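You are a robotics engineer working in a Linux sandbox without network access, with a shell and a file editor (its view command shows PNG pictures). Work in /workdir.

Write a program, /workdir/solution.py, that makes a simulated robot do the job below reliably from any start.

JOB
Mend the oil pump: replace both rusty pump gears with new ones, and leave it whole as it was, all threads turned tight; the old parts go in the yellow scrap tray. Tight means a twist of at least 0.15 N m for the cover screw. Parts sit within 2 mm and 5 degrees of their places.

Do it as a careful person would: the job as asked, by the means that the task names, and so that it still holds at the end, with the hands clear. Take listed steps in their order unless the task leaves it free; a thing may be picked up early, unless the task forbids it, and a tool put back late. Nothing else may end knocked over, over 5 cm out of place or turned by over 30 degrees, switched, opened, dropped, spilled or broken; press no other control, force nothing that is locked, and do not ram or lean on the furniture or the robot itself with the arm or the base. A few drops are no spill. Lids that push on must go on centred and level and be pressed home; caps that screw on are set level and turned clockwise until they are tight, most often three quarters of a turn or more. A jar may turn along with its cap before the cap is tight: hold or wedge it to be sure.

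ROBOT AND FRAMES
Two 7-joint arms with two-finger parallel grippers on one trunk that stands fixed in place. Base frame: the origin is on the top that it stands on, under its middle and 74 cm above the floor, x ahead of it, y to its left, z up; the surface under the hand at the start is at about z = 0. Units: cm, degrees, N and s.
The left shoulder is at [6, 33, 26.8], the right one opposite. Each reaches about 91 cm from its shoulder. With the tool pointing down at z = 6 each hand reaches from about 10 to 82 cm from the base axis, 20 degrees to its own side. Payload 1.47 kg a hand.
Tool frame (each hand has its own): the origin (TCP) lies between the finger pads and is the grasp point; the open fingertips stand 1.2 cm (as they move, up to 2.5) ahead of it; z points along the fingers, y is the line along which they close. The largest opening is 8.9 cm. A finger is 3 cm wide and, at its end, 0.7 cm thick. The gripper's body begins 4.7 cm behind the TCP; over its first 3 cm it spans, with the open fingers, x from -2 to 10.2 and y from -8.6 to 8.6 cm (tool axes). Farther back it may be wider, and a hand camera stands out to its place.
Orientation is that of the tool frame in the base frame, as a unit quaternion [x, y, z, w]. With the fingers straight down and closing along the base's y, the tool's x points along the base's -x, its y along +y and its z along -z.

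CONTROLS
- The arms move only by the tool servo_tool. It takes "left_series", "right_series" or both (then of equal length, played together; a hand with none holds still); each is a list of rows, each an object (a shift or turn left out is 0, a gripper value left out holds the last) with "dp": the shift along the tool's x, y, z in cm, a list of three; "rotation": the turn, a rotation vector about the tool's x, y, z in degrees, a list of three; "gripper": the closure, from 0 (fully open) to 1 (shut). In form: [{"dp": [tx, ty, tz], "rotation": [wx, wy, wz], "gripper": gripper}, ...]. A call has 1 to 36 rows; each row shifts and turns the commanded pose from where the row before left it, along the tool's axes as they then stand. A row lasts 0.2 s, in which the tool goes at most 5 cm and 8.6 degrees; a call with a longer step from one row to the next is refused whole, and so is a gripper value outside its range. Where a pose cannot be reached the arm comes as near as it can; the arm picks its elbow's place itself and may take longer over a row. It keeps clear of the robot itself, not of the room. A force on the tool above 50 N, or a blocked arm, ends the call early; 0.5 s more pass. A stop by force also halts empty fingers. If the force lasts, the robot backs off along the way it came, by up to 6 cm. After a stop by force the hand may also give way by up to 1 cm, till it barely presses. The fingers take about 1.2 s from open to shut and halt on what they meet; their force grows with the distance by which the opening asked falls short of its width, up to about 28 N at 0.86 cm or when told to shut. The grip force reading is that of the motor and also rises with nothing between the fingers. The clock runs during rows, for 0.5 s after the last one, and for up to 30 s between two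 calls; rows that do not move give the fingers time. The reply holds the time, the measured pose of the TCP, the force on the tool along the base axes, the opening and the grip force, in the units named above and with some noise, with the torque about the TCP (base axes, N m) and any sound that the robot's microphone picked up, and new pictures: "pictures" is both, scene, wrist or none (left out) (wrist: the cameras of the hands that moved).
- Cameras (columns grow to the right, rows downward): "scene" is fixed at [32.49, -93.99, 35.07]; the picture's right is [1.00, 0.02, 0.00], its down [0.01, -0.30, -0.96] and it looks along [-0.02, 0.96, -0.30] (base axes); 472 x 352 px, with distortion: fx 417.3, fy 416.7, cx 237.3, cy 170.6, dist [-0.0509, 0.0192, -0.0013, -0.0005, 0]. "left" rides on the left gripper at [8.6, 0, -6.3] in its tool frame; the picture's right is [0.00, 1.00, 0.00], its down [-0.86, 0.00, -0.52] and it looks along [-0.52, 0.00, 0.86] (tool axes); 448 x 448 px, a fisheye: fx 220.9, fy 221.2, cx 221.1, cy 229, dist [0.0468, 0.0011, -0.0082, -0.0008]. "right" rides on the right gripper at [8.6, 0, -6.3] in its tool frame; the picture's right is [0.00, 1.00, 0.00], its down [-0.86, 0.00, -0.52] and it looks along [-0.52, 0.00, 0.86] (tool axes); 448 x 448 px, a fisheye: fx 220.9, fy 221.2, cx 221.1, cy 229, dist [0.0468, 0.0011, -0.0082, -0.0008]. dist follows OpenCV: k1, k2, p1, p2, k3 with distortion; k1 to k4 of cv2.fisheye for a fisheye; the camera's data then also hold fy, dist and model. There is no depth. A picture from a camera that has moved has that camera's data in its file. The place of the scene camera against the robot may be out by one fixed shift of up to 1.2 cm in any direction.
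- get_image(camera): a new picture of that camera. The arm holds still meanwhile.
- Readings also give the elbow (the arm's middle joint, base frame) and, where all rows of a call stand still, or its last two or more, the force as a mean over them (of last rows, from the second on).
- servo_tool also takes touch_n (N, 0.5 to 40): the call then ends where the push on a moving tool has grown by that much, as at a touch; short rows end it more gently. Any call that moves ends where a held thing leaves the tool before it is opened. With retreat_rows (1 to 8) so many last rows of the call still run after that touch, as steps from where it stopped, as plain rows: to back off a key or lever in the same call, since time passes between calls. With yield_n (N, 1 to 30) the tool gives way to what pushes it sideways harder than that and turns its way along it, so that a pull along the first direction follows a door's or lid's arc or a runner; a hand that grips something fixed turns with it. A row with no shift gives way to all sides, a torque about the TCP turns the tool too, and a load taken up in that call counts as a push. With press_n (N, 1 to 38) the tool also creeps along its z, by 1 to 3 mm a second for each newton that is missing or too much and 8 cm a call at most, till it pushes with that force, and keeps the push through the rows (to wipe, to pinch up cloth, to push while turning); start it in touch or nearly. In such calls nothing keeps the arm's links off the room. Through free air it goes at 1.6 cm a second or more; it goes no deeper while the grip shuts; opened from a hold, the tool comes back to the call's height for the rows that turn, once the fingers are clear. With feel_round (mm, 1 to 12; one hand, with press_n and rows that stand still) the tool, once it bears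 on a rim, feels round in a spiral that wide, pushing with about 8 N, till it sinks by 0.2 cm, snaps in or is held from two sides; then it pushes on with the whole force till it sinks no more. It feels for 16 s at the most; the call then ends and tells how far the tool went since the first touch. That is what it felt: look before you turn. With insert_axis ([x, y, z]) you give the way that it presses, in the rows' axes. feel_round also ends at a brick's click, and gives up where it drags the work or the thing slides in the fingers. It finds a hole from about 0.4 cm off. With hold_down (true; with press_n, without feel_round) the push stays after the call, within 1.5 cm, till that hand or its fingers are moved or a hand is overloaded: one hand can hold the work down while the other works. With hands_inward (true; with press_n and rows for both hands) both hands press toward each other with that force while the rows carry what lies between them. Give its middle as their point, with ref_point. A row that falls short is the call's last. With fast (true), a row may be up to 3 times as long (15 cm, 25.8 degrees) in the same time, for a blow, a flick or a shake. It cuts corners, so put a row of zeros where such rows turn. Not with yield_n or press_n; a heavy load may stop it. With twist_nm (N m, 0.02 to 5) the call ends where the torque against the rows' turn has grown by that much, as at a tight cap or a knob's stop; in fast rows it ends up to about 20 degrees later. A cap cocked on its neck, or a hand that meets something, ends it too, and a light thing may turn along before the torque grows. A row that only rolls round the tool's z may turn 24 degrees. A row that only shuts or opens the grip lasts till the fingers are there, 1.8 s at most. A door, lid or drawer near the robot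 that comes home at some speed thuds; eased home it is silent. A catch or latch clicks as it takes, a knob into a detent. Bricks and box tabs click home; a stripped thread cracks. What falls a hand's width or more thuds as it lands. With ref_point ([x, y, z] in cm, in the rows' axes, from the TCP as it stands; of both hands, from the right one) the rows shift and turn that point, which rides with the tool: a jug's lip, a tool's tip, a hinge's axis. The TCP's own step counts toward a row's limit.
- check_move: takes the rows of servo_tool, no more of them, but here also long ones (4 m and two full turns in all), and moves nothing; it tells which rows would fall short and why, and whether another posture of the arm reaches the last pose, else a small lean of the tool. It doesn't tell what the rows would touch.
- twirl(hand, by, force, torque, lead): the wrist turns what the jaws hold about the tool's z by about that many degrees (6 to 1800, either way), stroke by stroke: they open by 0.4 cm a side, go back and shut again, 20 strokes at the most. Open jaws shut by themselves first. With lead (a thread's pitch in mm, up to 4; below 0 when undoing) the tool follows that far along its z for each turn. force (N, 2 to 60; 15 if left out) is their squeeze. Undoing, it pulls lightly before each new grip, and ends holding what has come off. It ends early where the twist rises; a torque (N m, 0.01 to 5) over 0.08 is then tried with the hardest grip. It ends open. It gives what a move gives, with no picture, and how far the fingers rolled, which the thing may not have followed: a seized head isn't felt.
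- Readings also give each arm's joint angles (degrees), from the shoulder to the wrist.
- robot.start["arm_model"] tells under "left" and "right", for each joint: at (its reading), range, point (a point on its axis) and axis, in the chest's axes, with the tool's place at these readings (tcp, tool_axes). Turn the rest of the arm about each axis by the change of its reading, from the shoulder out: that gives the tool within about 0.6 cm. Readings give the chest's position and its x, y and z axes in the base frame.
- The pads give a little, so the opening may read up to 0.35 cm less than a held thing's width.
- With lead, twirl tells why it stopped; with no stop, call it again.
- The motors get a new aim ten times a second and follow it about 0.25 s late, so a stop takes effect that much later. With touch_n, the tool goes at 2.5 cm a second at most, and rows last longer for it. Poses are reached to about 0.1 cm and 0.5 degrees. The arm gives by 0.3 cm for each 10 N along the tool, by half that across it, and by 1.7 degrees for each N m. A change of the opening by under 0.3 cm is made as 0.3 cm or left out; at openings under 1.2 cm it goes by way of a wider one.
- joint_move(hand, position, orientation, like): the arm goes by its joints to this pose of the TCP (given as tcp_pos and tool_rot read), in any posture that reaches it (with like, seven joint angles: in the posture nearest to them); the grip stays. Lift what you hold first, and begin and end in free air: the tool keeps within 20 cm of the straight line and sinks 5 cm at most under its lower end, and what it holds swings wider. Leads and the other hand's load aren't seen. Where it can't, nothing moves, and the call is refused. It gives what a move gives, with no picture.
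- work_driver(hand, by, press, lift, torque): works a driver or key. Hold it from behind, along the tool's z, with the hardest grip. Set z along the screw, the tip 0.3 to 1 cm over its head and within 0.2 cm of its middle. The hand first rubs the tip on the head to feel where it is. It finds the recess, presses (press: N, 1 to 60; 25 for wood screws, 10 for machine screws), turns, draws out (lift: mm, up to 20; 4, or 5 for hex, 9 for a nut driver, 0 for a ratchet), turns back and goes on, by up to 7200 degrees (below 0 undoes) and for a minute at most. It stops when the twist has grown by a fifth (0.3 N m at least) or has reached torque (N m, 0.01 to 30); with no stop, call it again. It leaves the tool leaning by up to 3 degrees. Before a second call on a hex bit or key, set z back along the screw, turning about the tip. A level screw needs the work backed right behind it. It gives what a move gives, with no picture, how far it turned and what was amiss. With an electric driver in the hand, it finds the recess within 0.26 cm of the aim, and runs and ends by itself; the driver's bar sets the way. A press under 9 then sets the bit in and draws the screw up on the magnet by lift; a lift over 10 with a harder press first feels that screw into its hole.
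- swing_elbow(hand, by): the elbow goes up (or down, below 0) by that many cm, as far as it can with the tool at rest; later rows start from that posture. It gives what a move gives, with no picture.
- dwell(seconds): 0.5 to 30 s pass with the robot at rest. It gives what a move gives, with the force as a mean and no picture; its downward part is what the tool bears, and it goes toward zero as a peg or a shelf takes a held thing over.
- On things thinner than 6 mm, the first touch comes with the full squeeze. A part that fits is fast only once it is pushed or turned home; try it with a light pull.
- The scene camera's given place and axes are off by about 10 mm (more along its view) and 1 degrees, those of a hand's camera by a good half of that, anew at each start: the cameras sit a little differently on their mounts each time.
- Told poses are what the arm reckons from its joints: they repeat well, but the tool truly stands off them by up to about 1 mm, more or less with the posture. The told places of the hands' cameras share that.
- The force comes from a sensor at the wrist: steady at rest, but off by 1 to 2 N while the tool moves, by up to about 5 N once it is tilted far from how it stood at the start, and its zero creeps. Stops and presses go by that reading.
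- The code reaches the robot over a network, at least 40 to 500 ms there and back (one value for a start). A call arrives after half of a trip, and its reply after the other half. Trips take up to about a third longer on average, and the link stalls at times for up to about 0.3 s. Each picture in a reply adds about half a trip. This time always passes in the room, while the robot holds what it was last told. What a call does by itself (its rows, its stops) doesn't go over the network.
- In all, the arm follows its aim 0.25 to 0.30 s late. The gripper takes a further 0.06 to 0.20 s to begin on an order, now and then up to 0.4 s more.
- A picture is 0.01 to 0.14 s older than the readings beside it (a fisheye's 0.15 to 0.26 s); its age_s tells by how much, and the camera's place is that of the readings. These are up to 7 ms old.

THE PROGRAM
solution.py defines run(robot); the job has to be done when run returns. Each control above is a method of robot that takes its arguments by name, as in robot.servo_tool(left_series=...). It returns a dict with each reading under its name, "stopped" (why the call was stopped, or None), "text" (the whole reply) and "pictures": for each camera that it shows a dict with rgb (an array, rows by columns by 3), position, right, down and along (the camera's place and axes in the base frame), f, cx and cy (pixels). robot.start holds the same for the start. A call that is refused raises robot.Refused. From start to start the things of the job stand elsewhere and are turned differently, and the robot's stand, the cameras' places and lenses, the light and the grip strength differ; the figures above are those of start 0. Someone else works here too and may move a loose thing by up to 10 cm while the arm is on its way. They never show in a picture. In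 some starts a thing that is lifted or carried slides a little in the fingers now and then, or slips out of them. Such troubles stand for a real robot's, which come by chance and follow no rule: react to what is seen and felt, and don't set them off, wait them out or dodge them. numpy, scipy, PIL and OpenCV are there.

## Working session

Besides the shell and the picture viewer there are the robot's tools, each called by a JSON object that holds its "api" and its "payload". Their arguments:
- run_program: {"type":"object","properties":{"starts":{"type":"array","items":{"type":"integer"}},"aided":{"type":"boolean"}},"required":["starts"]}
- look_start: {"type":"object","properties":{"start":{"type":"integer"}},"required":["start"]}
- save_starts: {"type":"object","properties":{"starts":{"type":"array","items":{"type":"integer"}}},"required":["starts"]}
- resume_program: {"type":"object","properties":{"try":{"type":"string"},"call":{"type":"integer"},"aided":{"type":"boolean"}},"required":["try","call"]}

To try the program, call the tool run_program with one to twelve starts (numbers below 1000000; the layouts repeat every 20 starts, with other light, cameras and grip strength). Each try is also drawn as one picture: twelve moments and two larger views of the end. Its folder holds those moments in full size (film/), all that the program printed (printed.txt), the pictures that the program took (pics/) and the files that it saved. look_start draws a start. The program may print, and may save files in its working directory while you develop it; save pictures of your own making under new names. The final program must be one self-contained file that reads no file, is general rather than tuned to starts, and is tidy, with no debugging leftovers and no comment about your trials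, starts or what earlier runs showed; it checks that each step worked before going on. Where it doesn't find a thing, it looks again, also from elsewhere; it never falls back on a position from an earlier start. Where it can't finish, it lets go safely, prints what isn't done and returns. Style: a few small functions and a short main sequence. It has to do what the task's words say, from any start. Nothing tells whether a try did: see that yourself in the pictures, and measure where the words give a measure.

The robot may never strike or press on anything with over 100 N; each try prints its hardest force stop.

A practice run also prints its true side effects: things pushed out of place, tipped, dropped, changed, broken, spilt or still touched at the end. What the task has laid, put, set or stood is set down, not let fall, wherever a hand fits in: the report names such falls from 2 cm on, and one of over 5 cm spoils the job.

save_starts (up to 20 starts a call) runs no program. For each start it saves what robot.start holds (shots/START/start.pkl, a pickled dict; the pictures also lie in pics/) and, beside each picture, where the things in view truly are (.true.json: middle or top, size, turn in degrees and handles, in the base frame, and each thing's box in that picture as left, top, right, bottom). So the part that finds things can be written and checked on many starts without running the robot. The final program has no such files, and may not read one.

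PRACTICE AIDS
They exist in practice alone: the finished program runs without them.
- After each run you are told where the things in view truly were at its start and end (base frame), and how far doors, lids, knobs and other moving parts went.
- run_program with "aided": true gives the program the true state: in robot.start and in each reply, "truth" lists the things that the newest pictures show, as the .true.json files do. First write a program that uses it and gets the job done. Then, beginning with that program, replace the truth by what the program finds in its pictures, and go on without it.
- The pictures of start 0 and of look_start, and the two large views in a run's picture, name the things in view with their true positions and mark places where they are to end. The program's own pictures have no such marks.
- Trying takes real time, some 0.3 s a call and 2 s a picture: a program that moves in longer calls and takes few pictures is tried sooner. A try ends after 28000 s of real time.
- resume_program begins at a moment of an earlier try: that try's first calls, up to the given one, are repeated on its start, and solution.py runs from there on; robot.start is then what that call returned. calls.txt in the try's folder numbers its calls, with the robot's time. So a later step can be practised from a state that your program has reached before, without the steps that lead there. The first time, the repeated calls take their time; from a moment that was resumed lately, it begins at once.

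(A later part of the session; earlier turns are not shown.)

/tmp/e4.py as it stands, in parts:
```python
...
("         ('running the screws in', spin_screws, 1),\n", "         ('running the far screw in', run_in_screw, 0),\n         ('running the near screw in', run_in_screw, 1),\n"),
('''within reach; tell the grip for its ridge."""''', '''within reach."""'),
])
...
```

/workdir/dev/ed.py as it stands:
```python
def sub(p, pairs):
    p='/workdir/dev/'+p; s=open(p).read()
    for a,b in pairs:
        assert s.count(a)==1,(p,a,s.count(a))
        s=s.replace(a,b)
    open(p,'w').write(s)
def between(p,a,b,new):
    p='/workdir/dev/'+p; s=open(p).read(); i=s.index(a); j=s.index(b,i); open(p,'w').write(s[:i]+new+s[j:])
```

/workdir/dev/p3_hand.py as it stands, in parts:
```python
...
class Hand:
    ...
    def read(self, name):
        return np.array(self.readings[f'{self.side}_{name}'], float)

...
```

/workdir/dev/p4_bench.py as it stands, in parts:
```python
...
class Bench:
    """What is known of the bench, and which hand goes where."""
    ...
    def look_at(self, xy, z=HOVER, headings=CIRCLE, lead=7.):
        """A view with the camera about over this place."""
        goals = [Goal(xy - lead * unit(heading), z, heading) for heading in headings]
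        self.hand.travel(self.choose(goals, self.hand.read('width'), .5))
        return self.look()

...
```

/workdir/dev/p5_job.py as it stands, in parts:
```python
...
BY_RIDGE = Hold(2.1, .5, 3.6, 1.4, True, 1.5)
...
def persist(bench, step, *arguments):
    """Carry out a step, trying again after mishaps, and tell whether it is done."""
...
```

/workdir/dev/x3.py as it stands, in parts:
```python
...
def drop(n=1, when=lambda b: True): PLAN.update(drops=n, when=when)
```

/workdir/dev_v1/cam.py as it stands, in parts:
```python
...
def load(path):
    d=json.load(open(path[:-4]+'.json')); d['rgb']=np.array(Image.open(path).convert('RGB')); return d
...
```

```bash
cd /workdir; cat dev/p5_job.py
```

```text
# ---------------------------------------------------------------- handling
# A way to hold a part: the grip's width and its play, the opening to come with, how far the part reaches below
# its top face, whether the fingertips rest on that face (it then hangs level), and how unsure its height is.

Hold = namedtuple('Hold', 'width play opening below rests doubt')
BY_STUB = Hold(1.2, .3, 2.3, 3.7, True, .4)
BY_STUB_ASLANT = Hold(1.2, .3, 3.2, 3.7, False, .4)
BY_TEETH = Hold(4.1, 2.5, 7.2, 3.5, False, 1.2)
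BY_RIDGE = Hold(2.1, .5, 3.6, 1.4, True, 1.5)
BY_HANDLE = Hold(1.8, .3, 3.6, 10.6, False, .4)
BY_ONE_ARM = Hold(2., .9, 3.8, 9.6, False, 2.2)
BY_SHAFT = Hold(.6, .25, 2.6, 9.6, False, 1.2)
BY_BOTH_ENDS = Hold(7.5, .5, 8.87, 9.7, False, .4)
PLACES = [np.array([x, y]) for x in (15., 38.) for y in (-57., -34., -11., 11., 34., 57.)]


def grasp(hand, hold, goal):
    """Shut the fingers on a part, and tell how much higher than expected they came to rest."""
    hand.travel(goal._replace(z=max(HOVER, goal.z + 3)), opening=hold.opening)
    early = hand.lower(goal.z, slow=hold.doubt + .1, beyond=(hold.doubt + .1) * hold.rests)
    if abs(early) > hold.doubt or abs(hand.grip(0) - hold.width) > hold.play:
        hand.grip(hold.opening)
        raise Miss('the fingers did not get hold of a part')
    return early


def take(bench, hold, part, goal):
    hand = bench.go_for(part.xy)
    top = raised(part.xy, part.z + grasp(hand, hold, goal) * hold.rests)
    point = hand.axes.inv().apply(top - hand.read('tcp_pos')) * [1, 0, 1]
    hand.load = Load(hold, point, part.turn - hand.here.heading)
    if not hand.pull():
        hand.lower(goal.z)
        hand.let_go()
        raise Trouble('a part did not come free')


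def snatch(bench, hold, lump, headings=CIRCLE):
    """Take a part whose pose is only roughly known, with the fingers as low and as upright as there is room."""
    options = [(aim(lump.xy, tips, (0, 0, TIP), heading, tilt), 3 * tips + abs(tilt) / 12)
               for tips in np.arange(max(lump.z - hold.doubt - .3, .3), lump.z + hold.width / 2 - .7, .4)
               for heading in headings for tilt in (0, -20, 20)]
    goals, costs = zip(*options)
    take(bench, hold, lump, bench.choose_grip(goals, hold, costs))


def bring(bench, xy, z, turns, tilt):
    """Carry the load over a place, in the handiest of these turns; tell the goal that would put it there."""
    hand = bench.hand
    goals = [aim(xy, z, hand.load.point, turn - hand.load.turn, tilt) for turn in turns]
    goal = bench.choose(goals, min(hand.read('width') + 1.1, 8.87))
    bench.carry(goal)
    return goal


def set_down(bench, xy, z, turns=CIRCLE, tilt=0., doubt=1.5):
    """Lower the load till it stands, let go, and tell how it stands."""
    hand = bench.hand
    goal = bring(bench, xy, z, turns, tilt)
    if hand.lower(goal.z, slow=doubt, beyond=1.) > doubt + .3:
        raise Trouble('something is in the way')
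    part = Part(xy, z, goal.heading + hand.load.turn)
    hand.let_go()
    hand.rise()
    if bench.stray:
        bench.spots, bench.stray = [xy, *bench.spots], False
    return part


def seat(bench, xy, z, turns, tilt=0.):
    """Lower the load into its place and let go. It may have slid down in the fingers by a centimetre."""
    hand = bench.hand
    for _ in range(3):
        goal = bring(bench, xy, z, turns, tilt)
        if hand.lower(goal.z, slow=3.) > .25:
            hand.feel()
        if hand.here.z < goal.z + 1.1:
            return hand.let_go()
        hand.pull()
    raise Trouble('a part would not go into its place')


def press_home(hand, top):
    """Press on a part's face with the open fingers, and check that it has gone right down."""
    if hand.lower(top + TIP) > .2:
        hand.servo([{}] * 8, press_n=10)
    early = hand.here.z - top - TIP
    hand.rise()
    if early > .4:
        raise Trouble('a part stands proud of its place')


# ---------------------------------------------------------------- finding things again

def refind(bench, model, pose, z):
    """A large thing's pose now; it may have been moved."""
    for reach in (12, 3):
        rough = locate([bench.look_at(pose.xy, z)], model, pose.xy, reach, .3, pose.turn + HALF_CIRCLE)
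        shift, pose = apart(rough.xy, pose.xy), rough
        if shift < 2.5:
            break
    if pose.score < .35:
        raise Trouble('a thing was not found where it had been')
    return pose


def search(bench, finder, places):
    """Look round one place after another, till the finder makes something out."""
    for xy in places:
        for _ in range(3):
            bench.use(xy, bench.pump.xy)
            views = bench.look_round(xy, 22 if finder is make_out_key else 16)
            part = finder(views, xy) if len(views) > 2 else None
            if not part or apart(part.xy, xy) < 7:
                break
            xy = part.xy
        if part:
            bench.use(part.xy, bench.pump.xy)
            return part
    return None


def outward_from(xy):
    return [xy, *sorted(PLACES, key=lambda place: apart(place, xy))]


def find(bench, finder, name, xy=None):
    """Search the bench for a thing, beginning at this place or else where a hand last had it."""
    part = search(bench, finder, outward_from(bench.carrier.trail if xy is None else xy))
    if not part:
        raise Lost(f'{name} was found nowhere')
    return part


def gear_finder(bench, cue):
    """Rust in the tray is no find, nor are the leaflet's pictures, and steel on steel can't be made out."""
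    def finder(views, xy):
        cells = grid(xy, 14, .4)
        floor = bench.relief(cells, .2)
        hidden = ~np.isin(floor, (0, PLATE_TOP, BOARD_TOP)) if cue is grey else floor == TRAY_TOP
        return carve(views, cue, cells, floor + 99 * (hidden | (bench.relief(cells, 3, bench.leaflet) > 0)))

    return finder


# ---------------------------------------------------------------- the cover and its screws

def find_cover(bench):
    xy, bench.cover = bench.cover and bench.cover.xy, None
    bench.cover = find(bench, make_out_cover, 'the cover', xy)


def take_cover(bench, cover):
    goals = [aim(cover.xy, cover.z, (0, 0, TIP), cover.turn + side) for side in (-90, 90)]
    goal, bench.cover = bench.choose(goals, BY_RIDGE.opening), None
    take(bench, BY_RIDGE, cover, goal)


def spin_screws(bench, sense):
    """Turn both screws right out or in with the fingertips, which slip on a head that has come down."""
    hand = bench.use(bench.pump.xy)
    for xy in placed(SCREWS, hand.pump):
        hand.travel(Goal(xy, HOVER, bearing(xy - hand.base) + 140 * sense), opening=1.9)
        if hand.lower(COVER_TOP + TIP + .2, slow=1.4, beyond=0) > .4:
            raise Trouble('the fingers did not get round a screw')
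        for _ in range(6):
            if abs(hand.grip(0) - 1.3) > .3:
                raise Trouble('there is no screw between the fingers')
            hand.servo(hand.roll(280 * sense, PITCH))
            hand.servo([{'gripper': closure(1.9)}] + hand.roll(-280 * sense, PITCH))


def lift_cover(bench):
    """Undo the screws and put the cover aside with them still in their holes."""
    if not bench.cover:
        find_cover(bench)
    cover = bench.cover
    on_pump = cover.z == COVER_TOP and apart(cover.xy, bench.pump.xy) < .5
    hand = bench.use(cover.xy, bench.pump.xy)
    spot = bench.clear_spot(8.5)
    if on_pump:
        spin_screws(bench, -1)
        cover = Part(hand.pump.xy, COVER_TOP, hand.pump.turn)
    take_cover(bench, cover)
    bench.cover = set_down(bench, spot, COVER_THICK, doubt=1.5 if on_pump else 4)


def fit_cover(bench):
    find_cover(bench)
    if bench.cover.z > COVER_THICK or bench.hand.slack(bench.pump.xy) < 0:
        lift_cover(bench)
        find_cover(bench)
    hand = bench.hand
    take_cover(bench, bench.cover)
    seat(bench, hand.pump.xy, COVER_TOP, [hand.pump.turn])
    bench.cover = Part(hand.pump.xy, COVER_TOP, hand.pump.turn)
    press_home(hand, COVER_TOP)


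# ---------------------------------------------------------------- the key

def find_key_hole(bench):
    bench.board = refind(bench, BOARD, bench.board, 24)
    views = bench.look_twice(bench.board.xy, 17, 7)
    holes = [locate(views, HOLE, bench.board.xy + 4.2 * unit(turn), .9, .05, [turn])
             for turn in bench.board.turn + np.arange(0, 360, 90)]
    return max(holes, key=lambda hole: hole.score)


def end_grips(key):
    """The ways to grip both ends of the key's handle, each with the angle from the fingers' line to the shaft."""
    return [(aim(key.xy, key.z, (x, 0, 1.15), key.turn + side, tilt), lean - tilt)
            for side, lean in ((0, key.lean), (180, -key.lean)) for tilt in (-20, -10, 0, 20, 40, 55) for x in (-1, 0, 1)]


def take_by_ends(bench, key, grips):
    goal = bench.choose_grip([goal for goal, _ in grips], BY_BOTH_ENDS)
    take(bench, BY_BOTH_ENDS, key, goal)
    return next(angle for option, angle in grips if option is goal)


def take_key_anyhow(bench, key):
    """Take the key by its ends, else by what else the fingers get at; tell the tilt at which to put it down."""
    with suppress(Trouble):
        angle = take_by_ends(bench, key, [grip for grip in end_grips(key) if 25 < grip[1] < 126 or -100 < grip[1] < -62])
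        return np.clip(np.sign(angle) * 90 - angle, -20, 55)
    down, out = unit(key.lean)
    arms = [(BY_ONE_ARM, key._replace(xy=key.xy + 2.3 * unit(key.turn + side)), 90) for side in (-90, 90)]
    shaft = [(BY_SHAFT, key._replace(xy=key.xy + d * out * unit(key.turn), z=key.z - d * down), 0) for d in (3, 6, 8.5)]
    for hold, lump, across in arms + shaft if key.lean < 126 else shaft[2:]:
        with suppress(Trouble):
            snatch(bench, hold, lump, key.turn + across + np.array([0, 180]))
            return 0.
    raise Trouble('the key could not be taken up')


def lay_key(bench, key):
    """Put the key down on a clear spot, flat if it can, with its shaft across the arm."""
    spot = bench.clear_spot()
    tilt = take_key_anyhow(bench, key)
    turn = bearing(spot - bench.hand.base) + 90
    set_down(bench, spot - 3 * unit(turn), HANDLE_RADIUS, turn + np.array([0, -20, 20]), tilt, doubt=10)


def stand_key(bench, key):
    """Stand a key that lies flat in its hole."""
    bench.use(key.xy, bench.board.xy)
    bench.home = find_key_hole(bench)
    middle = key.xy + 4.4 * unit(key.turn)
    pose = locate(bench.look_twice(middle), LYING_KEY, middle, .8, .05, key.turn + np.arange(-6, 7, 1.5), .8)
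    key = Part(pose.xy - 4.4 * unit(pose.turn), HANDLE_RADIUS, pose.turn, 90)
    angle = take_by_ends(bench, key, [grip for grip in end_grips(key) if -81 < grip[1] < 40])
    seat(bench, bench.home.xy, KEY_TOP - HANDLE_RADIUS, CIRCLE, -angle)
    bench.hand.rise(18)


def find_key(bench):
    """Find a key that has fallen, and get it to stand in its hole again."""
    cramped = False
    for _ in range(6):
        key = find(bench, make_out_key, 'the key')
        if abs(key.z + HANDLE_RADIUS - KEY_TOP) < .6:
            return Pose(key.xy, key.turn)
        if cramped or abs(key.lean - 90) > 6 or key.z > 1.4:
            cramped = lay_key(bench, key)
            continue
        try:
            stand_key(bench, key)
            return bench.home
        except Trouble:
            cramped = True
            free_hand(bench)
    raise Trouble('the key would not stand up')


def hold_key(bench):
    """Take the key out of its hole. It may lean a little there, so its tip is taken to lie at the hole."""
    if bench.hand.load:
        return
    rough, bench.key = bench.key or find_key(bench), None
    bench.use(rough.xy, bench.pump.xy)
    bench.go_for(rough.xy)
    rough = refind(bench, KEY, rough, 26)
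    key = locate(bench.look_twice(rough.xy, 20, 7), KEY, rough.xy, 1, .05, rough.turn + np.arange(-8, 9, 2), 1.)
    goals = [aim(key.xy, KEY_TOP, (0, 0, .4), key.turn + side) for side in (-90, 90)]
    if not bench.home or apart(bench.home.xy, key.xy) > 1:
        bench.home = key
    take(bench, BY_HANDLE, Part(bench.home.xy, KEY_TOP, key.turn), bench.choose(goals, BY_HANDLE.opening))


def drive(hand):
    """Work the key on the head that it touches, and tell whether the screw has come tight."""
    hand.move(hand.here._replace(z=hand.here.z + .8))
    hand.readings = hand.robot.work_driver(hand=hand.side, by=2200, press=10, lift=5, torque=.35)
    hand.track(afresh=True)
    if 'twist' in str(hand.readings['stopped']):
        return True
    tight = hand.servo([{'rotation': [0, 0, 2]}] * 20, twist_nm=.2)
    hand.servo(hand.roll(-3))
    return tight


def tighten_screw(bench, index):
    """Turn a screw tight with the key. Where its tip misses the recess, it is set on a little to each side."""
    hold_key(bench)
    hand = bench.hand
    xy = placed(SCREWS[index], hand.pump)
    turns = bearing(xy - hand.base) + hand.load.turn + np.array([40, 60, 80])
    for shift in [(0, 0), (.3, 0), (-.3, 0), (0, .3), (0, -.3), (.6, 0), (-.6, 0), (0, 0)]:
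        load, hand.load = hand.load, hand.load._replace(point=hand.load.point + (*shift, 0))
        hand.lower(bring(bench, xy, COVER_TOP + HEAD_HIGH + BY_HANDLE.below, turns, 0).z, slow=1.)
        tight = drive(hand)
        hand.pull()
        if tight:
            return
        hand.load = load
    raise Trouble('the key did not get a screw tight')


def return_key(bench):
    hold_key(bench)
    seat(bench, bench.home.xy, KEY_TOP, [bench.home.turn, bench.home.turn + 180])
    bench.key = refind(bench, KEY, bench.home, 24)


# ---------------------------------------------------------------- the gears

def stub_grip(gear, heading, tilt=0.):
    """Where the hand grips the upper stub, with the fingers' lowest edge just at the gear's face."""
    slant = np.radians(tilt + gear.lean * np.cos(np.radians(heading - gear.turn)))
    sin, cos = abs(np.sin(slant)), np.cos(slant)
    along, gap = 1.5 - 2.1 * sin, .2 * bool(gear.lean or tilt)
    point = np.sign(slant) * (along * cos - 1.5 - gap * sin), 0, TIP + along * sin + gap * cos
    return aim(gear.xy, gear.z, point, heading, tilt)


def over_stub(bench, gear):
    return bench.choose([stub_grip(gear, heading) for heading in CIRCLE])


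def seated_gear(bench, index, cue):
    """The gear of this colour that sits on a shaft's place in the pump, if there is one."""
    hand = bench.use(bench.pump.xy, bench.tray.xy) if cue is ruddy else bench.use(bench.pump.xy)
    xy = placed(SHAFTS[index], hand.pump)
    pose = locate(bench.look_twice(xy), gear_model(HOUSING_TOP, cue), xy, .6, .05, TEETH, .5)
    return Part(xy, HOUSING_TOP, pose.turn) if pose.score > .4 and apart(pose.xy, xy) < .3 else None


def count_scrap(bench):
    """How many gears the tray holds, going by how much of its floor is covered."""
    bench.use(bench.tray.xy, bench.pump.xy)
    bench.tray = refind(bench, TRAY, bench.tray, 24)
    cells = grid(bench.tray.xy, 11, .1)
    inside = beside(cells, np.array([(*bench.tray.xy, *TRAY_BLOCK[2:], bench.tray.turn)]))[..., 0] < -.6
    shown, _ = bench.look_at(bench.tray.xy, 24).sample(yellow, raised(cells, TRAY_TOP))
    return round(np.sum(shown[inside] < .5) * .01 / GEAR_AREA)


def scrap_gear(bench, index):
    if count_scrap(bench) > index:
        return
    gear = seated_gear(bench, index, ruddy)
    if gear:
        take(bench, BY_STUB, gear, over_stub(bench, gear))
    else:
        snatch(bench, BY_TEETH, find(bench, gear_finder(bench, rust), 'an old gear'))
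    set_down(bench, placed(2 * np.array(SHAFTS[index]), bench.tray), TRAY_FLOOR + GEAR_TOP - 1.1 * (not gear))
    if count_scrap(bench) <= index:
        raise Trouble('an old gear is not in the tray')


def gear_at(middle, lean, turn):
    up = GEAR_THICK / 2 * unit(90 - lean)
    return Part(middle + up[0] * unit(turn), GEAR_MIDDLE[lean] + up[1], turn, lean)


def inspect(bench, xy):
    """The gear that stands or lies on the table near this place, if there is one."""
    bench.use(xy, bench.pump.xy)
    views = bench.look_twice(xy)
    rough = locate(views, gear_model(GEAR_TOP), xy, 3, .15, TEETH, .6)
    pose = locate(views, gear_model(GEAR_TOP), rough.xy, .4, .05, TEETH, .5)
    if pose.score > .65:
        return gear_at(pose.xy, 0, pose.turn)
    views += bench.look_round(xy)
    fits = [(locate(views, toppled_model(lean, spin), xy, 3, .15, np.arange(0, turns, 8.), .7), lean)
            for lean, turns in ((46, 368), (90, 188)) for spin in (0, 12, 24)]
    pose, lean = max(fits, key=lambda fit: fit[0].score)
    return gear_at(pose.xy, lean, pose.turn) if pose.score > .3 else None


def clear_out(bench, lump):
    """Move a gear that lies anyhow to a free spot, and point it away from the arm."""
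    snatch(bench, BY_TEETH, lump)
    spot = bench.free_spot()
    turns = bearing(spot - bench.hand.base) + np.arange(-45, 46, 15) if lump.lean else CIRCLE
    set_down(bench, spot, GEAR_MIDDLE[46], turns, doubt=2.5)


def feel_on_housing(bench):
    """Let the fingers try for a gear on the pump, where it can't be made out; tell whether they got one."""
    for y in (1.75, -1.75, 3.8, -3.8):
        with suppress(Miss):
            clear_out(bench, Part(placed((0, y), bench.use(bench.pump.xy).pump), 6., 0))
            return True
    return False


def fetch_stray(bench):
    """The new gear that has got away, if it lies in the open; else it is moved to a free spot."""
    places, finder = outward_from(bench.carrier.trail), gear_finder(bench, grey)
    lump = search(bench, finder, places[:1])
    if not lump and not feel_on_housing(bench):
        lump = search(bench, finder, places[1:])
    gear = lump and not bench.relief([lump.xy[None]], 3.2).any() and inspect(bench, lump.xy)
    if lump and not gear:
        clear_out(bench, lump)
    return gear


def find_gear(bench):
    for attempt in range(3):
        gear = bench.stray and fetch_stray(bench)
        while not gear and bench.spots:
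            with suppress(Trouble):
                gear = inspect(bench, bench.spots.pop(0))
        if gear:
            bench.stray = True
            bench.go_for(gear.xy)
            return gear
        bench.survey(26. + 6 * attempt)
        bench.stray = attempt == 1
    raise Lost('no new gear was found')


def shift_gear(bench, gear):
    """Take a toppled or awkwardly placed gear to a clear spot, raising it by half a right angle at most."""
    spot = bench.clear_spot()
    if gear.lean == 90:
        ends = [gear, gear._replace(xy=gear.xy - GEAR_THICK * unit(gear.turn), turn=gear.turn + 180)]
        options = [(end, stub_grip(end, end.turn, tilt), tilt + 44) for end in ends for tilt in (0, -10)]
    elif gear.lean:
        options = [(gear, stub_grip(gear, gear.turn + 180, tilt), tilt - 46) for tilt in (46, 30)]
        options += [(gear, stub_grip(gear, gear.turn, tilt), tilt + 46) for tilt in (0, -10)]
    else:
        outward = bearing(gear.xy - bench.hand.base)
        options = [(gear, stub_grip(gear, outward + swing, -12), -12) for swing in (0, -30, 30)]
    try:
        goal = bench.choose([goal for _, goal, _ in options], BY_STUB_ASLANT.opening, .3)
    except Trouble:
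        middle = gear.xy - np.sin(np.radians(gear.lean)) * GEAR_THICK / 2 * unit(gear.turn)
        return clear_out(bench, gear._replace(xy=middle, z=GEAR_MIDDLE[gear.lean]))
    gear, _, tilt = next(option for option in options if option[1] is goal)
    take(bench, BY_STUB_ASLANT, gear, goal)
    set_down(bench, spot, gear_at(spot, 46 * (gear.lean > 46), 0).z, tilt=tilt)


def insert_gear(bench, index):
    for _ in range(6):
        gear, hand = find_gear(bench), bench.hand
        if not gear.lean and min(hand.slack(gear.xy), hand.slack(bench.pump.xy)) > 0:
            with suppress(Trouble):
                goal = over_stub(bench, gear)
                break
        shift_gear(bench, gear)
    else:
        raise Trouble('a new gear would not stand up')
    take(bench, BY_STUB, gear, goal)
    seat(bench, placed(SHAFTS[index], hand.pump), HOUSING_TOP, hand.pump.turn + PHASES[index] + np.arange(0, 360, TOOTH))
    press_home(hand, HOUSING_TOP)


def fit_gear(bench, index):
    """Put a new gear in, with its teeth where the old one's were."""
    for _ in range(5):
        gear = seated_gear(bench, index, steel)
        if not gear:
            insert_gear(bench, index)
            continue
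        bench.stray, error = False, wrap(gear.turn - bench.pump.turn - PHASES[index], TOOTH)
        if abs(error) < 2.5:
            return
        grasp(bench.hand, BY_STUB, over_stub(bench, gear))
        bench.hand.servo(bench.hand.roll(error))
        bench.hand.let_go()
    raise Trouble('a new gear does not sit right')


# ---------------------------------------------------------------- the job

def find_parts(bench):
    for x in (26., 32., 20.):
        bench.survey(x)
        if bench.pump and bench.tray and bench.board:
            pump = bench.use(bench.pump.xy).pump
            bench.cover = Part(pump.xy, COVER_TOP, pump.turn)
            bench.key = bench.key or Pose(bench.board.xy)
            return
    raise Lost('the pump, the tray or the board was not seen')


def free_hand(bench):
    """After a mishap: put down what the hand still holds, and draw it back."""
    hand = bench.hand
    if hand.load and hand.load.hold is BY_HANDLE:
        with suppress(Trouble):
            return_key(bench)
    if hand.load:
        set_down(bench, bench.free_spot(), 1., tilt=max(hand.here.tilt, -20), doubt=12)
    hand.let_go()
    hand.rise()


def stand_clear(bench):
    free_hand(bench)
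    bench.hand.park()


def persist(bench, step, *arguments):
    """Carry out a step, trying again after mishaps, and tell whether it is done."""
    for attempt in range(12):
        try:
            if attempt:
                free_hand(bench)
            step(bench, *arguments)
            return True
        except (Trouble, Lost, bench.hand.robot.Refused) as trouble:
            print(f'{step.__name__}: {trouble}')
            if isinstance(trouble, Lost):
                break
    return False


STEPS = [('finding the parts', find_parts),
         ('taking the cover off', lift_cover),
         ('scrapping the left gear', scrap_gear, 0),
         ('scrapping the right gear', scrap_gear, 1),
         ('fitting the new left gear', fit_gear, 0),
         ('fitting the new right gear', fit_gear, 1),
         ('putting the cover on', fit_cover),
         ('running the screws in', spin_screws, 1),
         ('tightening the far screw', tighten_screw, 0),
         ('tightening the near screw', tighten_screw, 1),
         ('putting the key back', return_key)]


def run(robot):
    bench = Bench(robot)
    for number, (_, *step) in enumerate(STEPS):
        if not persist(bench, *step):
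            print('Not done:', ', '.join(name for name, *_ in STEPS[number:]))
            break
    persist(bench, stand_clear)
```

```bash
cd /workdir; head -n -60 /tmp/e4.py; cat dev/build.sh dev/tail.py dev/x3.py dev/m_cover.py dev/lim.py
```

```text
exec(open('dev/ed.py').read())
between('p2_vision.py', 'def carve(views, cue, cells, floor):', 'def make_out_key', '''def carve(views, cue, cells, floor, radius=3.):
    """The largest lump above the floor that shows this colour from all sides: its middle and its long way."""
    voxels = np.stack([raised(cells, z) for z in np.arange(-2.6, 20 if cue is red else 11, .4)], 2)
    colour, seen = np.stack([view.sample(cue, voxels.reshape(len(cells), -1, 3)) for view in views], 1)
    missed = np.sum((1 - np.clip(colour, 0, 1)) * seen, 0) / np.maximum(seen.sum(0), 1)
    solid = (np.clip(1 - 2 * missed, 0, 1) * (seen.sum(0) > 2)).reshape(voxels.shape[:3])
    solid[voxels[..., 2] < floor[..., None] + .2] = 0
    density = ndimage.gaussian_filter(solid, 3.2 if cue is red else radius, mode='constant').ravel()
    if density.max() < .08:
        return None
    points = voxels.reshape(-1, 3)
    weights = solid.ravel() * (apart(points, points[density.argmax()]) < radius)
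    middle = np.average(points, 0, weights)
    long_way = np.linalg.eigh(np.cov(points[:, :2].T, aweights=weights))[1][:, 1]
    return Part(middle[:2], middle[2], bearing(long_way), None)


''')
between('p2_vision.py', 'def make_out_cover', 'def spot_bolts', '''def make_out_cover(views, xy, rests):
    """The cover, if it lies about level with one of these heights of its upper face and these leans."""
    fits = [(locate(views, cover_model(*rest), xy, 12, .3, HALF_CIRCLE, 1.2), rest) for rest in rests]
    rough, (top, lean) = max(fits, key=lambda fit: fit[0].score)
    pose = locate(views, cover_model(top, lean), rough.xy, .6, .06, rough.turn + np.arange(-8, 9, 2), .6)
    return Part(pose.xy, top, pose.turn, lean) if rough.score > .57 else None


def make_out_screw(views, xy, floor):
    """A loose screw on the table, the pump's plate or its cover."""
    fits = [(locate(views, screw_model(z, 77), xy, 14, .2, CIRCLE[::2], 1., abs(floor - z) < .5), z)
            for z in (0, PLATE_TOP, COVER_TOP)]
    rough, z = max(fits, key=lambda fit: fit[0].score)
    fits = [(locate(views, screw_model(z, lean), rough.xy, 1.3, .06, np.arange(-6, end, 6), .8), lean)
            for lean, end in ((77, 367), (180, 0))]
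    pose, lean = max(fits, key=lambda fit: fit[0].score)
    return Part(pose.xy, z + HEAD_MIDDLE[lean], pose.turn, lean) if pose.score > .6 else None


''')
sub('p2_vision.py', [("np.full(cells.shape[:2], -9.))", "np.full(cells.shape[:2], -9.), 6)"),
("    return np.clip(-2 * g - .6, 0, 1)\n", "    return np.clip(-2 * g - .6, 0, 1) * (1 - red(r, g, b))\n")])
between('p5_job.py', 'def gear_finder(bench, cue):', '# ---------------------------------------------------------------- the key', '''def floor_map(bench, cells):
    """What a loose thing would lie on. The leaflet's pictures show parts too, so it is ruled out widely."""
    return bench.relief(cells, .2) + 99 * (bench.relief(cells, 3, bench.leaflet) > 0)


def lump_finder(bench, cue, radius=3.):
    """Rust in the tray is no find, and steel on steel can't be made out."""
    def finder(views, xy):
        cells = grid(xy, 14, .4)
        floor = floor_map(bench, cells)
        hidden = ~np.isin(floor, (0, PLATE_TOP, BOARD_TOP)) if cue is grey else floor == TRAY_TOP
        return carve(views, cue, cells, floor + 99 * hidden, radius)

    return finder


def cover_finder(bench):
    aside = [(COVER_THICK, 0), (COVER_THICK + 1.2, 0), (COVER_THICK + BOARD_TOP, 0), (COVER_THICK + RIDGE_HIGH, 180)]
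    return lambda views, xy: (make_out_cover(views, xy, aside) or lump_finder(bench, grey, 6.)(views, xy)
                              or make_out_cover(views, xy, [(COVER_TOP, 0), (COVER_TOP + STUB, 0)]))


def screw_finder(bench):
    return lambda views, xy: make_out_screw(views, xy, floor_map(bench, grid(xy, 14, .2)))


# ---------------------------------------------------------------- the cover and its screws

def cover_grip(bench, cover):
    """Where the hand grips the cover's ridge, or its sides if it lies face down."""
    hold, point, tilt = (BY_SIDES, (0, 0, .4), -25) if cover.lean else (BY_RIDGE, (0, 0, TIP), 0)
    return bench.choose_grip([aim(cover.xy, cover.z, point, cover.turn + side, tilt) for side in (-90, 90)], hold)


def drag(bench, lump):
    """Draw a part that lies badly towards the open table with the fingertips."""
    hand, ends = bench.hand, lump.xy + 6 * unit(CIRCLE)
    end = ends[np.argmax(np.minimum(beside(ends, bench.blocks()).min(1), 9) + np.minimum(hand.slack(ends), 3))]
    goals = [aim(lump.xy, lump.z + 1, (0, 0, TIP), heading, tilt) for tilt in (0, -15) for heading in CIRCLE]
    goal = bench.choose(goals, 0, costs=[abs(goal.tilt) / 10 for goal in goals])
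    hand.travel(goal._replace(z=HOVER), opening=0)
    hand.lower(goal.z, slow=3, beyond=3)
    hand.servo(hand.rows(hand.path([hand.here._replace(xy=hand.here.xy + end - lump.xy)], .25)), press_n=10)
    hand.rise()
    bench.go_for(end)


def turn_over(bench, cover, goal):
    """Stand the cover on its end so that it leans towards the hand, and draw the hand out from under it."""
    hand, spot = bench.hand, bench.clear_spot()
    take(bench, BY_SIDES, cover, goal)
    headings = bearing(spot - hand.base) + np.array([-110, -90, -70, 70, 90, 110])
    goal = bring(bench, spot, 5., headings + hand.load.turn, 80)
    hand.lower(goal.z, slow=1.5, beyond=1.)
    hand.grip(BY_SIDES.opening)
    hand.move(aim(hand.here.xy, hand.here.z, (0, 0, 10), goal.heading, goal.tilt))
    hand.rise(18)


def find_cover(bench):
    """Find the cover and get it to lie face up within reach; tell the grip for its ridge."""
    if bench.cover:
        bench.go_for(bench.cover.xy)
    bench.cover = None
    for _ in range(6):
        cover, goal = find(bench, cover_finder(bench), 'the cover'), None
        with suppress(Trouble):
            goal = cover.lean is not None and cover_grip(bench, cover)
        if not goal:
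            drag(bench, cover)
        elif cover.lean:
            turn_over(bench, cover, goal)
        else:
            bench.cover = cover
            return
    raise Trouble('the cover would not lie flat')


def take_cover(bench):
    cover, bench.cover = bench.cover, None
    take(bench, BY_RIDGE, cover, cover_grip(bench, cover))


def spin_screw(bench, index, sense):
    """Turn a screw right out or in with the fingertips, which slip on a head that has come down."""
    hand = bench.use(bench.pump.xy)
    xy = placed(SCREWS[index], hand.pump)
    hand.travel(Goal(xy, HOVER, bearing(xy - hand.base) + 140 * sense), opening=1.9)
    if hand.lower(COVER_TOP + TIP + .2, slow=1.4, beyond=0) > .4:
        raise Miss('the fingers did not get round a screw')
    for _ in range(6):
        if abs(hand.grip(0) - HEAD_WIDTH) > .3:
            raise Miss('there is no screw between the fingers')
        hand.servo(hand.roll(280 * sense, PITCH))
        hand.servo([{'gripper': closure(1.9)}] + hand.roll(-280 * sense, PITCH))


def move_cover(bench):
    """Put the cover on a clear spot, with its screws undone but still in their holes."""
    cover = bench.cover
    hand = bench.use(cover.xy, bench.pump.xy)
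    spot = bench.clear_spot(8.5)
    if cover.z == COVER_TOP and apart(cover.xy, bench.pump.xy) < .5:
        for index in (0, 1):
            with suppress(Miss):
                spin_screw(bench, index, -1)
        bench.cover = Part(hand.pump.xy, COVER_TOP, hand.pump.turn)
    take_cover(bench)
    bench.cover = set_down(bench, spot, COVER_THICK, doubt=1.5 if cover.z == COVER_TOP else 4)


def lift_cover(bench):
    if not bench.cover:
        find_cover(bench)
    if bench.cover.z >= COVER_TOP:
        move_cover(bench)


def fit_cover(bench):
    find_cover(bench)
    if bench.cover.z > COVER_THICK or bench.hand.slack(bench.pump.xy) < 0:
        move_cover(bench)
        find_cover(bench)
    take_cover(bench)
    pump = bench.hand.pump
    seat(bench, pump.xy, COVER_TOP, [pump.turn])
    bench.cover = Part(pump.xy, COVER_TOP, pump.turn)
    press_home(bench.hand, COVER_TOP)

#!/bin/sh
# usage: build.sh main.py [dev]   -> solution.py
cd /workdir; cat dev/p1_base.py dev/p2_vision.py dev/p3_hand.py dev/p4_bench.py "$@" > solution.py; python3 -m py_compile solution.py && wc -l solution.py

# ======== dev harness ========
import sys, pickle, time, traceback, functools, os
np.set_printoptions(precision=2, suppress=True, linewidth=200)
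STATE = {}; LOG = open('log.txt', 'w'); NOW = {'t': 0, 'n': 0, 'depth': 0}
def fmt(a):
    if isinstance(a, tuple) and hasattr(a, '_fields'):
        if isinstance(a, Hold): return next(k for k, v in globals().items() if v is a)
        if isinstance(a, Model): return f'M({a.level:.1f},{a.cue.__name__})'
        return type(a).__name__[0] + '(' + ','.join(fmt(x) for x in a) + ')'
    if isinstance(a, (float, np.floating)): return f'{a:.2f}'
    if isinstance(a, np.ndarray): return str(a) if a.size < 8 else f'arr{a.shape}'
    if isinstance(a, (list, tuple)): return '[' + ','.join(fmt(x) for x in a) + ']' if len(a) < 5 else f'list{len(a)}'
    if isinstance(a, Hand): return a.side[0]
    if isinstance(a, (Bench, View)): return ''
    if callable(a): return getattr(a, '__name__', 'fn')
    return str(a)
def note(*a): LOG.write(f"{NOW['t']:6.1f} #{NOW['n']:<4d}" + ' ' * NOW['depth'] + ' '.join(fmt(x) for x in a) + '\n'); LOG.flush()
def logged(f, enter=False):
    @functools.wraps(f)
    def g(*a, **k):
        if enter: note('>', f.__name__, *a); NOW['depth'] += 1; keep = NOW.get('in', ''); NOW['in'] = keep + '/' + f.__name__
        try: r = f(*a, **k)
        except Exception as e:
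            if enter: NOW['depth'] -= 1; NOW['in'] = keep
            note('!', f.__name__, repr(e)); raise
        if enter: NOW['depth'] -= 1; NOW['in'] = keep; note('<', f.__name__, r)
        else: note('=', f.__name__, *a, *[f'{x}={fmt(y)}' for x, y in k.items()], '->', r)
        return r
    return g
class Spy:
    def __init__(s, robot): s.r = robot; s.start = robot.start; s.Refused = robot.Refused
    def __getattr__(s, name):
        f = getattr(s.r, name)
        def g(*a, **k):
            if NOW['t'] > globals().get('LIMIT', 1500): raise TimeoutError('dev limit')
            r = f(*a, **k); NOW['n'] += 1; NOW['t'] = r.get('time', NOW['t'])
            side = 'left' if 'left_series' in k or 'left' in (k.get('hand'), k.get('camera')) else 'right'
            opts = {x: y for x, y in k.items() if not x.endswith('series')}
            if name == 'check_move':
                if 'short' in r['text']: note('  check', side, r['text'][:170])
            elif name == 'get_image':
                T = [t for t in r.get('truth', []) if 'centre' in t and t['name'] not in ('leaflet',) and any(w in t['name'] for w in ('pump', 'cover screw', 'key', 'scrap', 'gear board'))]
                T = [f"{t['name'].replace('pump ', '')}{t['centre']}y{t['yaw']:.0f}" + (f"T{t['tilt']}" if t['tilt'] else '') for t in T]
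                new = [t for t in T if t not in NOW.setdefault('seen', set())]; NOW['seen'] |= set(T)
                note('  pic', side, *new)
            elif name != 'dwell':
                q = Rotation.from_quat(r[side + '_tool_rot']).as_matrix()
                ex = [l for l in r['text'].split('\n') if not l.startswith(('left_', 'right_', 'chest', 'time', 'left joints', 'right joints'))]
                note('  ' + name[:5], side[0], len(k.get(side + '_series', [])), opts or '', r[side + '_tcp_pos'], f'h{bearing(q[:, 1]) + 90:.1f}', 'w', r[side + '_width'], 'F', r[side + '_contact_force'], 'Tz', r[side + '_wrist_torque'][2], 'J7', r[side + '_joint angles'][6], 'Q', np.round(r[side + '_joint angles'][:6]).astype(int), ' / '.join(ex)[:260])
            return r
        return g
for _n in [n for n in globals().get('QUIET', ('locate', 'calibrate', 'carve')) if n in globals()]: globals()[_n] = logged(globals()[_n])
_sb = spot_bolts
def spot_bolts(*a):
    global locate
    keep = locate; locate = getattr(keep, '__wrapped__', keep)
    try: return _sb(*a)
    finally: locate = keep
for _n in [n for n in 'take snatch set_down seat press_home refind spin_screws lift_cover fit_cover find_cover scrap_gear inspect find_gear shift_gear fit_gear find_parts hold_key stand_key lay_key take_key_anyhow find_key_hole tighten_screw return_key seated_gear count_scrap fetch_stray clear_out find_key find insert_gear free_hand'.split() if n in globals()]: globals()[_n] = logged(globals()[_n], True)
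STEPS = [(s[0], globals()[s[1].__name__], *s[2:]) for s in STEPS]
for _c, _ns in ((Hand, ('lower',)), (Bench, ('choose', 'free_spot', 'use'))):
    for _n in _ns: setattr(_c, _n, logged(getattr(_c, _n)))
_run = run
_binit = Bench.__init__
def _bi(s, robot): _binit(s, robot); STATE['bench'] = s
Bench.__init__ = _bi
_hl = Hand.look
def _look(s):
    v = _hl(s); STATE.setdefault('views', []).append((NOW['n'], s.side, NOW.get('in', ''), ('View', v.picture, v.fix))); return v
Hand.look = _look
_ts = Bench.take_stock
def _stock(s, views):
    global locate
    keep = locate; locate = getattr(keep, '__wrapped__', keep)
    try: _ts(s, views)
    finally: locate = keep
    note('STOCK', s.pump, s.tray, s.board, s.key, *s.spots)
Bench.take_stock = _stock
def dump(x):
    if isinstance(x, View): return ('View', x.picture, x.fix.copy())
    if callable(x): return None
    if isinstance(x, Bench): return {k: dump(v) for k, v in vars(x).items()}
    if isinstance(x, Hand): return {k: dump(v) for k, v in vars(x).items() if k in ('side', 'fix', 'pump', 'load', 'parked')}
    if isinstance(x, dict): return {k: dump(v) for k, v in x.items()}
    if isinstance(x, (list, tuple)): return [dump(v) for v in x]
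    return x
_fh = free_hand
def free_hand(bench):
    NOW['fails'] = NOW.get('fails', 0) + (sys._getframe(1).f_code.co_name == 'persist')
    if NOW['fails'] > globals().get('FAILS', 1): raise TimeoutError('dev limit')
    _fh(bench)
def run(robot):
    try: _run(Spy(robot))
    except Exception:
        note(traceback.format_exc()); print(traceback.format_exc()[-250:] if 'dev limit' not in traceback.format_exc()[-30:] else 'LIMIT in ' + NOW.get('in', ''))
    finally: print('t', NOW['t'], 'calls', NOW['n']); pickle.dump(dump(STATE), open('state.pkl', 'wb'))
# practice only: the key alone - let go of it on purpose during carries, and see how the driver reports a miss
RNG = np.random.default_rng()
FAILS, LIMIT, PLAN = 4, 1400, {'drops': 0}
_carry = Bench.carry
def _dropcarry(self, goal):
    hand = self.hand
    if not (PLAN['drops'] and PLAN.get('when', lambda b: True)(self)): return _carry(self, goal)
    PLAN['drops'] -= 1
    def dropping(*goals, opening=None):
        rows = hand.rows(hand.path(goals, 2.))[:36]
        k = min(len(rows) - 1, int(RNG.integers(1, 8)))
        rows[k]['gripper'] = closure(hand.read('width') + 1)
        hand.load = None
        hand.servo(rows[:k + 3]); hand.track(afresh=True); hand.trail = hand.position[:2]
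        note('DROP', k, len(rows))
        raise Trouble('let go')
    hand.move = dropping
    try: _carry(self, goal)
    finally: del hand.move
Bench.carry = _dropcarry
def drop(n=1, when=lambda b: True): PLAN.update(drops=n, when=when)
FAILS, LIMIT = 5, 900
def run(robot):
    bench = Bench(robot)
    persist(bench, find_parts)
    drop(1, lambda b: b.hand.load.hold is BY_RIDGE)
    if not persist(bench, lift_cover): return
    drop(1, lambda b: b.hand.load.hold is BY_RIDGE)
    print('ok', persist(bench, fit_cover))
    bench.look_at(bench.pump.xy, 20)
FAILS, LIMIT = 5, 1700
```

```bash
cd /workdir; cp -r dev /tmp/dev_before_e4 2>/dev/null; python3 - <<'E'
s=open('/tmp/e4.py').read()
a=s.index("('''within reach; tell the grip")
b=s.index("\n",a)
s=s[:a]+s[b+1:]
s=s.replace("face up within reach; tell the grip for its ridge.","face up within reach.")
open('/tmp/e4.py','w').write(s)
E
python3 /tmp/e4.py && dev/build.sh dev/p5_job.py; cat /tmp/c.py; cat dev/covers.py
```

```text
1458 solution.py
exec(open('/workdir/dev/covers.py').read())
import scipy.ndimage as nd
_g=nd.gaussian_filter; D=[]
def gf(a,*x,**k):
    r=_g(a,*x,**k); D.append(round(float(r.max()),3)); return r
ndimage.gaussian_filter=gf
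for run,n,vs,xy,c,s in rounds('030*'):
    if len(vs)<3 or n>330: continue
    S=pickle.load(open(f'/workdir/runs/{run}/state.pkl','rb'))['bench']
    b=Bench.__new__(Bench); b.hands=[type('H',(),{'base':np.array([6,y])}) for y in (-33,33)]
    b.pump,b.tray,b.board,b.key=[Pose(*S[k]) for k in ('pump','tray','board','key')]; b.spots=S['spots']; b.leaflet=[tuple(x) for x in S['leaflet']]
    b.cover=None
    l=lump_finder(b,grey,6.)(vs,xy); b.spots=[]; l2=lump_finder(b,grey,6.)(vs,xy)
    print(run[9:],n,c,f'd{apart(c[0][:2],xy):.0f}',D[-2:],l and (l.xy,round(l.z,1)),l2 and l2.xy)
exec(open('/workdir/dev/drops.py').read())
import re
def truths(run):
    """call -> newest truth of cover and screws"""
    cover=None; screws=[]; out={}
    for l in open(f'/workdir/runs/{run}/log.txt'):
        m=re.match(r'\s*[\d.]+ #(\d+)',l)
        if not m: continue
        t=re.findall(r'cover\[([^]]*)\]y(-?\d+)(?:T(\d+))?',l)
        if t: cover=(np.array(eval(t[-1][0])),int(t[-1][1]),int(t[-1][2] or 0))
        if 'DROP' in l: screws=[]
        for t in re.findall(r'cover screw\[([^]]*)\]y(-?\d+)(?:T(\d+))?',l): screws=screws+[(np.array(eval(t[0])),int(t[1]),int(t[2] or 0))]
        out[int(m[1])]=(cover,screws[-2:])
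    return out
def rounds(pattern,path='find_cover/find'):
    for f in sorted(glob.glob(f'/workdir/runs/{pattern}/state.pkl')):
        run=f.split('/')[-2]; raw=pickle.load(open(f,'rb'))['views']; T=truths(run)
        log=open(f.replace('state.pkl','log.txt')).read().split('\n')
        last=0
        for i,l in enumerate(log):
            m=re.match(r'\s*[\d.]+ #(\d+)\s+= locate \S+ M\(0.9,steel\) \[([^]]*)\] 12 ',l)
            if m:
                n=int(m[1]); vs=[View(v[1],v[2]) for k,s,w,v in raw if last<k<=n and w.endswith(path) and k>n-27]; last=n
                yield run,n,vs,np.array(m[2].split(),float),*T[n]
```

```bash
cd /workdir; time python3 /tmp/c.py 2>&1 | tail -40
```

```text
10 128 (array([ 27.2, -22. ,   6.1]), -91, 0) d0 [0.03, 0.03] None None
10 211 (array([ 35.4, -30.5,   2. ]), -111, 13) d2 [0.418, 0.418] (array([ 34.97, -30.6 ]), np.float64(2.6)) [ 34.97 -30.6 ]
10 251 (array([ 45. , -41.4,   1.3]), -60, 0) d0 [0.393, 0.393] (array([ 45.  , -41.54]), np.float64(2.4)) [ 45.   -41.54]
10 284 (array([ 39.5, -35. ,   1.9]), -71, 8) d5 [0.423, 0.423] (array([ 39.11, -34.59]), np.float64(2.6)) [ 39.11 -34.59]
10 326 (array([17.4,  5.9,  1.3]), -15, 0) d0 [0.404, 0.404] (array([17.59,  5.98]), np.float64(2.4)) [17.59  5.98]
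12 127 (array([ 10.3, -17.3,   1.3]), -75, 180) d10 [0.447, 0.447] (array([ 10.34, -17.31]), np.float64(3.0)) [ 10.34 -17.31]
12 143 (array([ 10.3, -17.3,   1.3]), -75, 180) d0 [0.45, 0.45] (array([ 10.38, -17.18]), np.float64(3.2)) [ 10.38 -17.18]
3 130 (array([22.2, 13. ,  6.1]), -89, 0) d6 [0.039, 0.094] None [12.62  7.73]
3 207 (array([22.2, 13.1,  6.1]), -90, 0) d0 [0.07, 0.088] None [32.07  8.14]
3 285 (array([31. , -3.4,  1.3]), -90, 0) d0 [0.369, 0.369] (array([30.93, -3.52]), np.float64(2.3)) [30.93 -3.52]
3 318 (array([28.3,  2.2,  2. ]), -94, 10) d5 [0.375, 0.378] (array([28.3 ,  2.68]), np.float64(2.6)) [28.39  2.83]
4 127 (array([ 27.2, -12. ,   6.1]), -90, 0) d0 [0.027, 0.106] None [32.07 -1.14]
4 204 (array([ 18.5, -12.9,   2.9]), -117, 30) d4 [0.446, 0.446] (array([ 19.17, -13.03]), np.float64(3.0)) [ 19.17 -13.03]
4 224 (array([ 18.5, -12.9,   2.9]), -117, 30) d4 [0.466, 0.466] (array([ 19.02, -13.  ]), np.float64(3.2)) [ 19.02 -13.  ]
4 248 (array([ 18.5, -12.9,   2.9]), -117, 30) d20 [0.008, 0.129] None [31.82 -1.11]
4 298 (array([ 18.5, -12.9,   2.9]), -117, 30) d24 [0.008, 0.008] None None
4 316 (array([ 18.5, -12.9,   2.9]), -117, 30) d21 [0.016, 0.016] None None
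5 129 (array([26.3, -1.7,  1.8]), -75, 7) d2 [0.431, 0.431] (array([26.2 , -1.75]), np.float64(2.8)) [26.2  -1.75]
5 171 (array([ 41.5, -12.1,   1.3]), -105, 0) d0 [0.385, 0.385] (array([ 41.44, -12.05]), np.float64(2.4)) [ 41.44 -12.05]
5 204 (array([ 41.5, -12.1,   1.3]), -103, 0) d2 [0.39, 0.39] (array([ 41.32, -12.11]), np.float64(2.4)) [ 41.32 -12.11]
6 127 (array([ 26.5, -12.9,   1.7]), -104, 7) d4 [0.419, 0.419] (array([ 26.43, -12.75]), np.float64(2.7)) [ 26.43 -12.75]
6 165 (array([ 29.5, -26. ,   1.3]), -135, 0) d0 [0.371, 0.371] (array([ 29.45, -25.99]), np.float64(2.2)) [ 29.45 -25.99]
6 198 (array([ 29.8, -25.7,   1.3]), -131, 0) d4 [0.371, 0.371] (array([ 29.64, -25.58]), np.float64(2.4)) [ 29.64 -25.58]
7 129 (array([ 33.7, -15.8,   1.3]), -92, 0) d4 [0.377, 0.378] (array([ 34.05, -16.03]), np.float64(2.4)) [ 34.05 -16.03]
7 169 (array([36.5, -2.4,  1.3]), -75, 0) d0 [0.378, 0.378] (array([36.68, -2.47]), np.float64(2.3)) [36.68 -2.47]
7 202 (array([35.9, -3.1,  1.3]), -79, 0) d5 [0.402, 0.402] (array([35.73, -3.33]), np.float64(2.4)) [35.73 -3.33]
8 127 (array([ 35.1, -20.6,   3.3]), -85, 40) d9 [0.238, 0.409] (array([ 33.93, -21.71]), np.float64(4.2)) [ 34.82 -20.7 ]
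8 153 (array([ 35.1, -20.6,   3.3]), -85, 40) d14 [0.282, 0.369] (array([ 34.76, -22.99]), np.float64(4.5)) [ 35.19 -22.39]
8 169 (array([ 35.1, -20.6,   3.3]), -85, 40) d24 [0.031, 0.031] None None
real	0m45.348s
user	0m43.888s
sys	0m1.747s
```

```bash
cd /workdir; cat > /tmp/e5.py <<'E'
exec(open('dev/ed.py').read())
sub('p2_vision.py', [
("def carve(views, cue, cells, floor, radius=3.):", "def carve(views, cue, cells, floor, bulk=3.2):"),
("gaussian_filter(solid, 3.2 if cue is red else radius, mode", "gaussian_filter(solid, bulk, mode"),
("density.max() < .08:", "density.max() < bulk / 40:"),
("points[density.argmax()]) < radius)", "points[density.argmax()]) < (6 if cue is red else bulk))"),
("np.full(cells.shape[:2], -9.), 6)", "np.full(cells.shape[:2], -9.))"),
])
sub('p5_job.py', [
("def lump_finder(bench, cue, radius=3.):", "def lump_finder(bench, cue, bulk=3.2):"),
("floor + 99 * hidden, radius)", "floor + 99 * hidden, bulk)"),
("lump_finder(bench, grey, 6.)", "lump_finder(bench, grey, 6.4)"),
])
E
python3 /tmp/e5.py
cat > dev/m_cover.py <<'E'
FAILS, LIMIT = 9, 1500
def run(robot):
    bench = Bench(robot)
    persist(bench, find_parts)
    drop(1, lambda b: b.hand.load.hold is BY_RIDGE)
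    if not persist(bench, lift_cover): return
    if not persist(bench, fit_cover): return
    print('ok', persist(bench, run_in_screw, 0), persist(bench, run_in_screw, 1))
    bench.look_at(bench.pump.xy, 20)
E
dev/build.sh dev/p5_job.py dev/x3.py dev/m_cover.py dev/tail.py
```

```text
1585 solution.py
```

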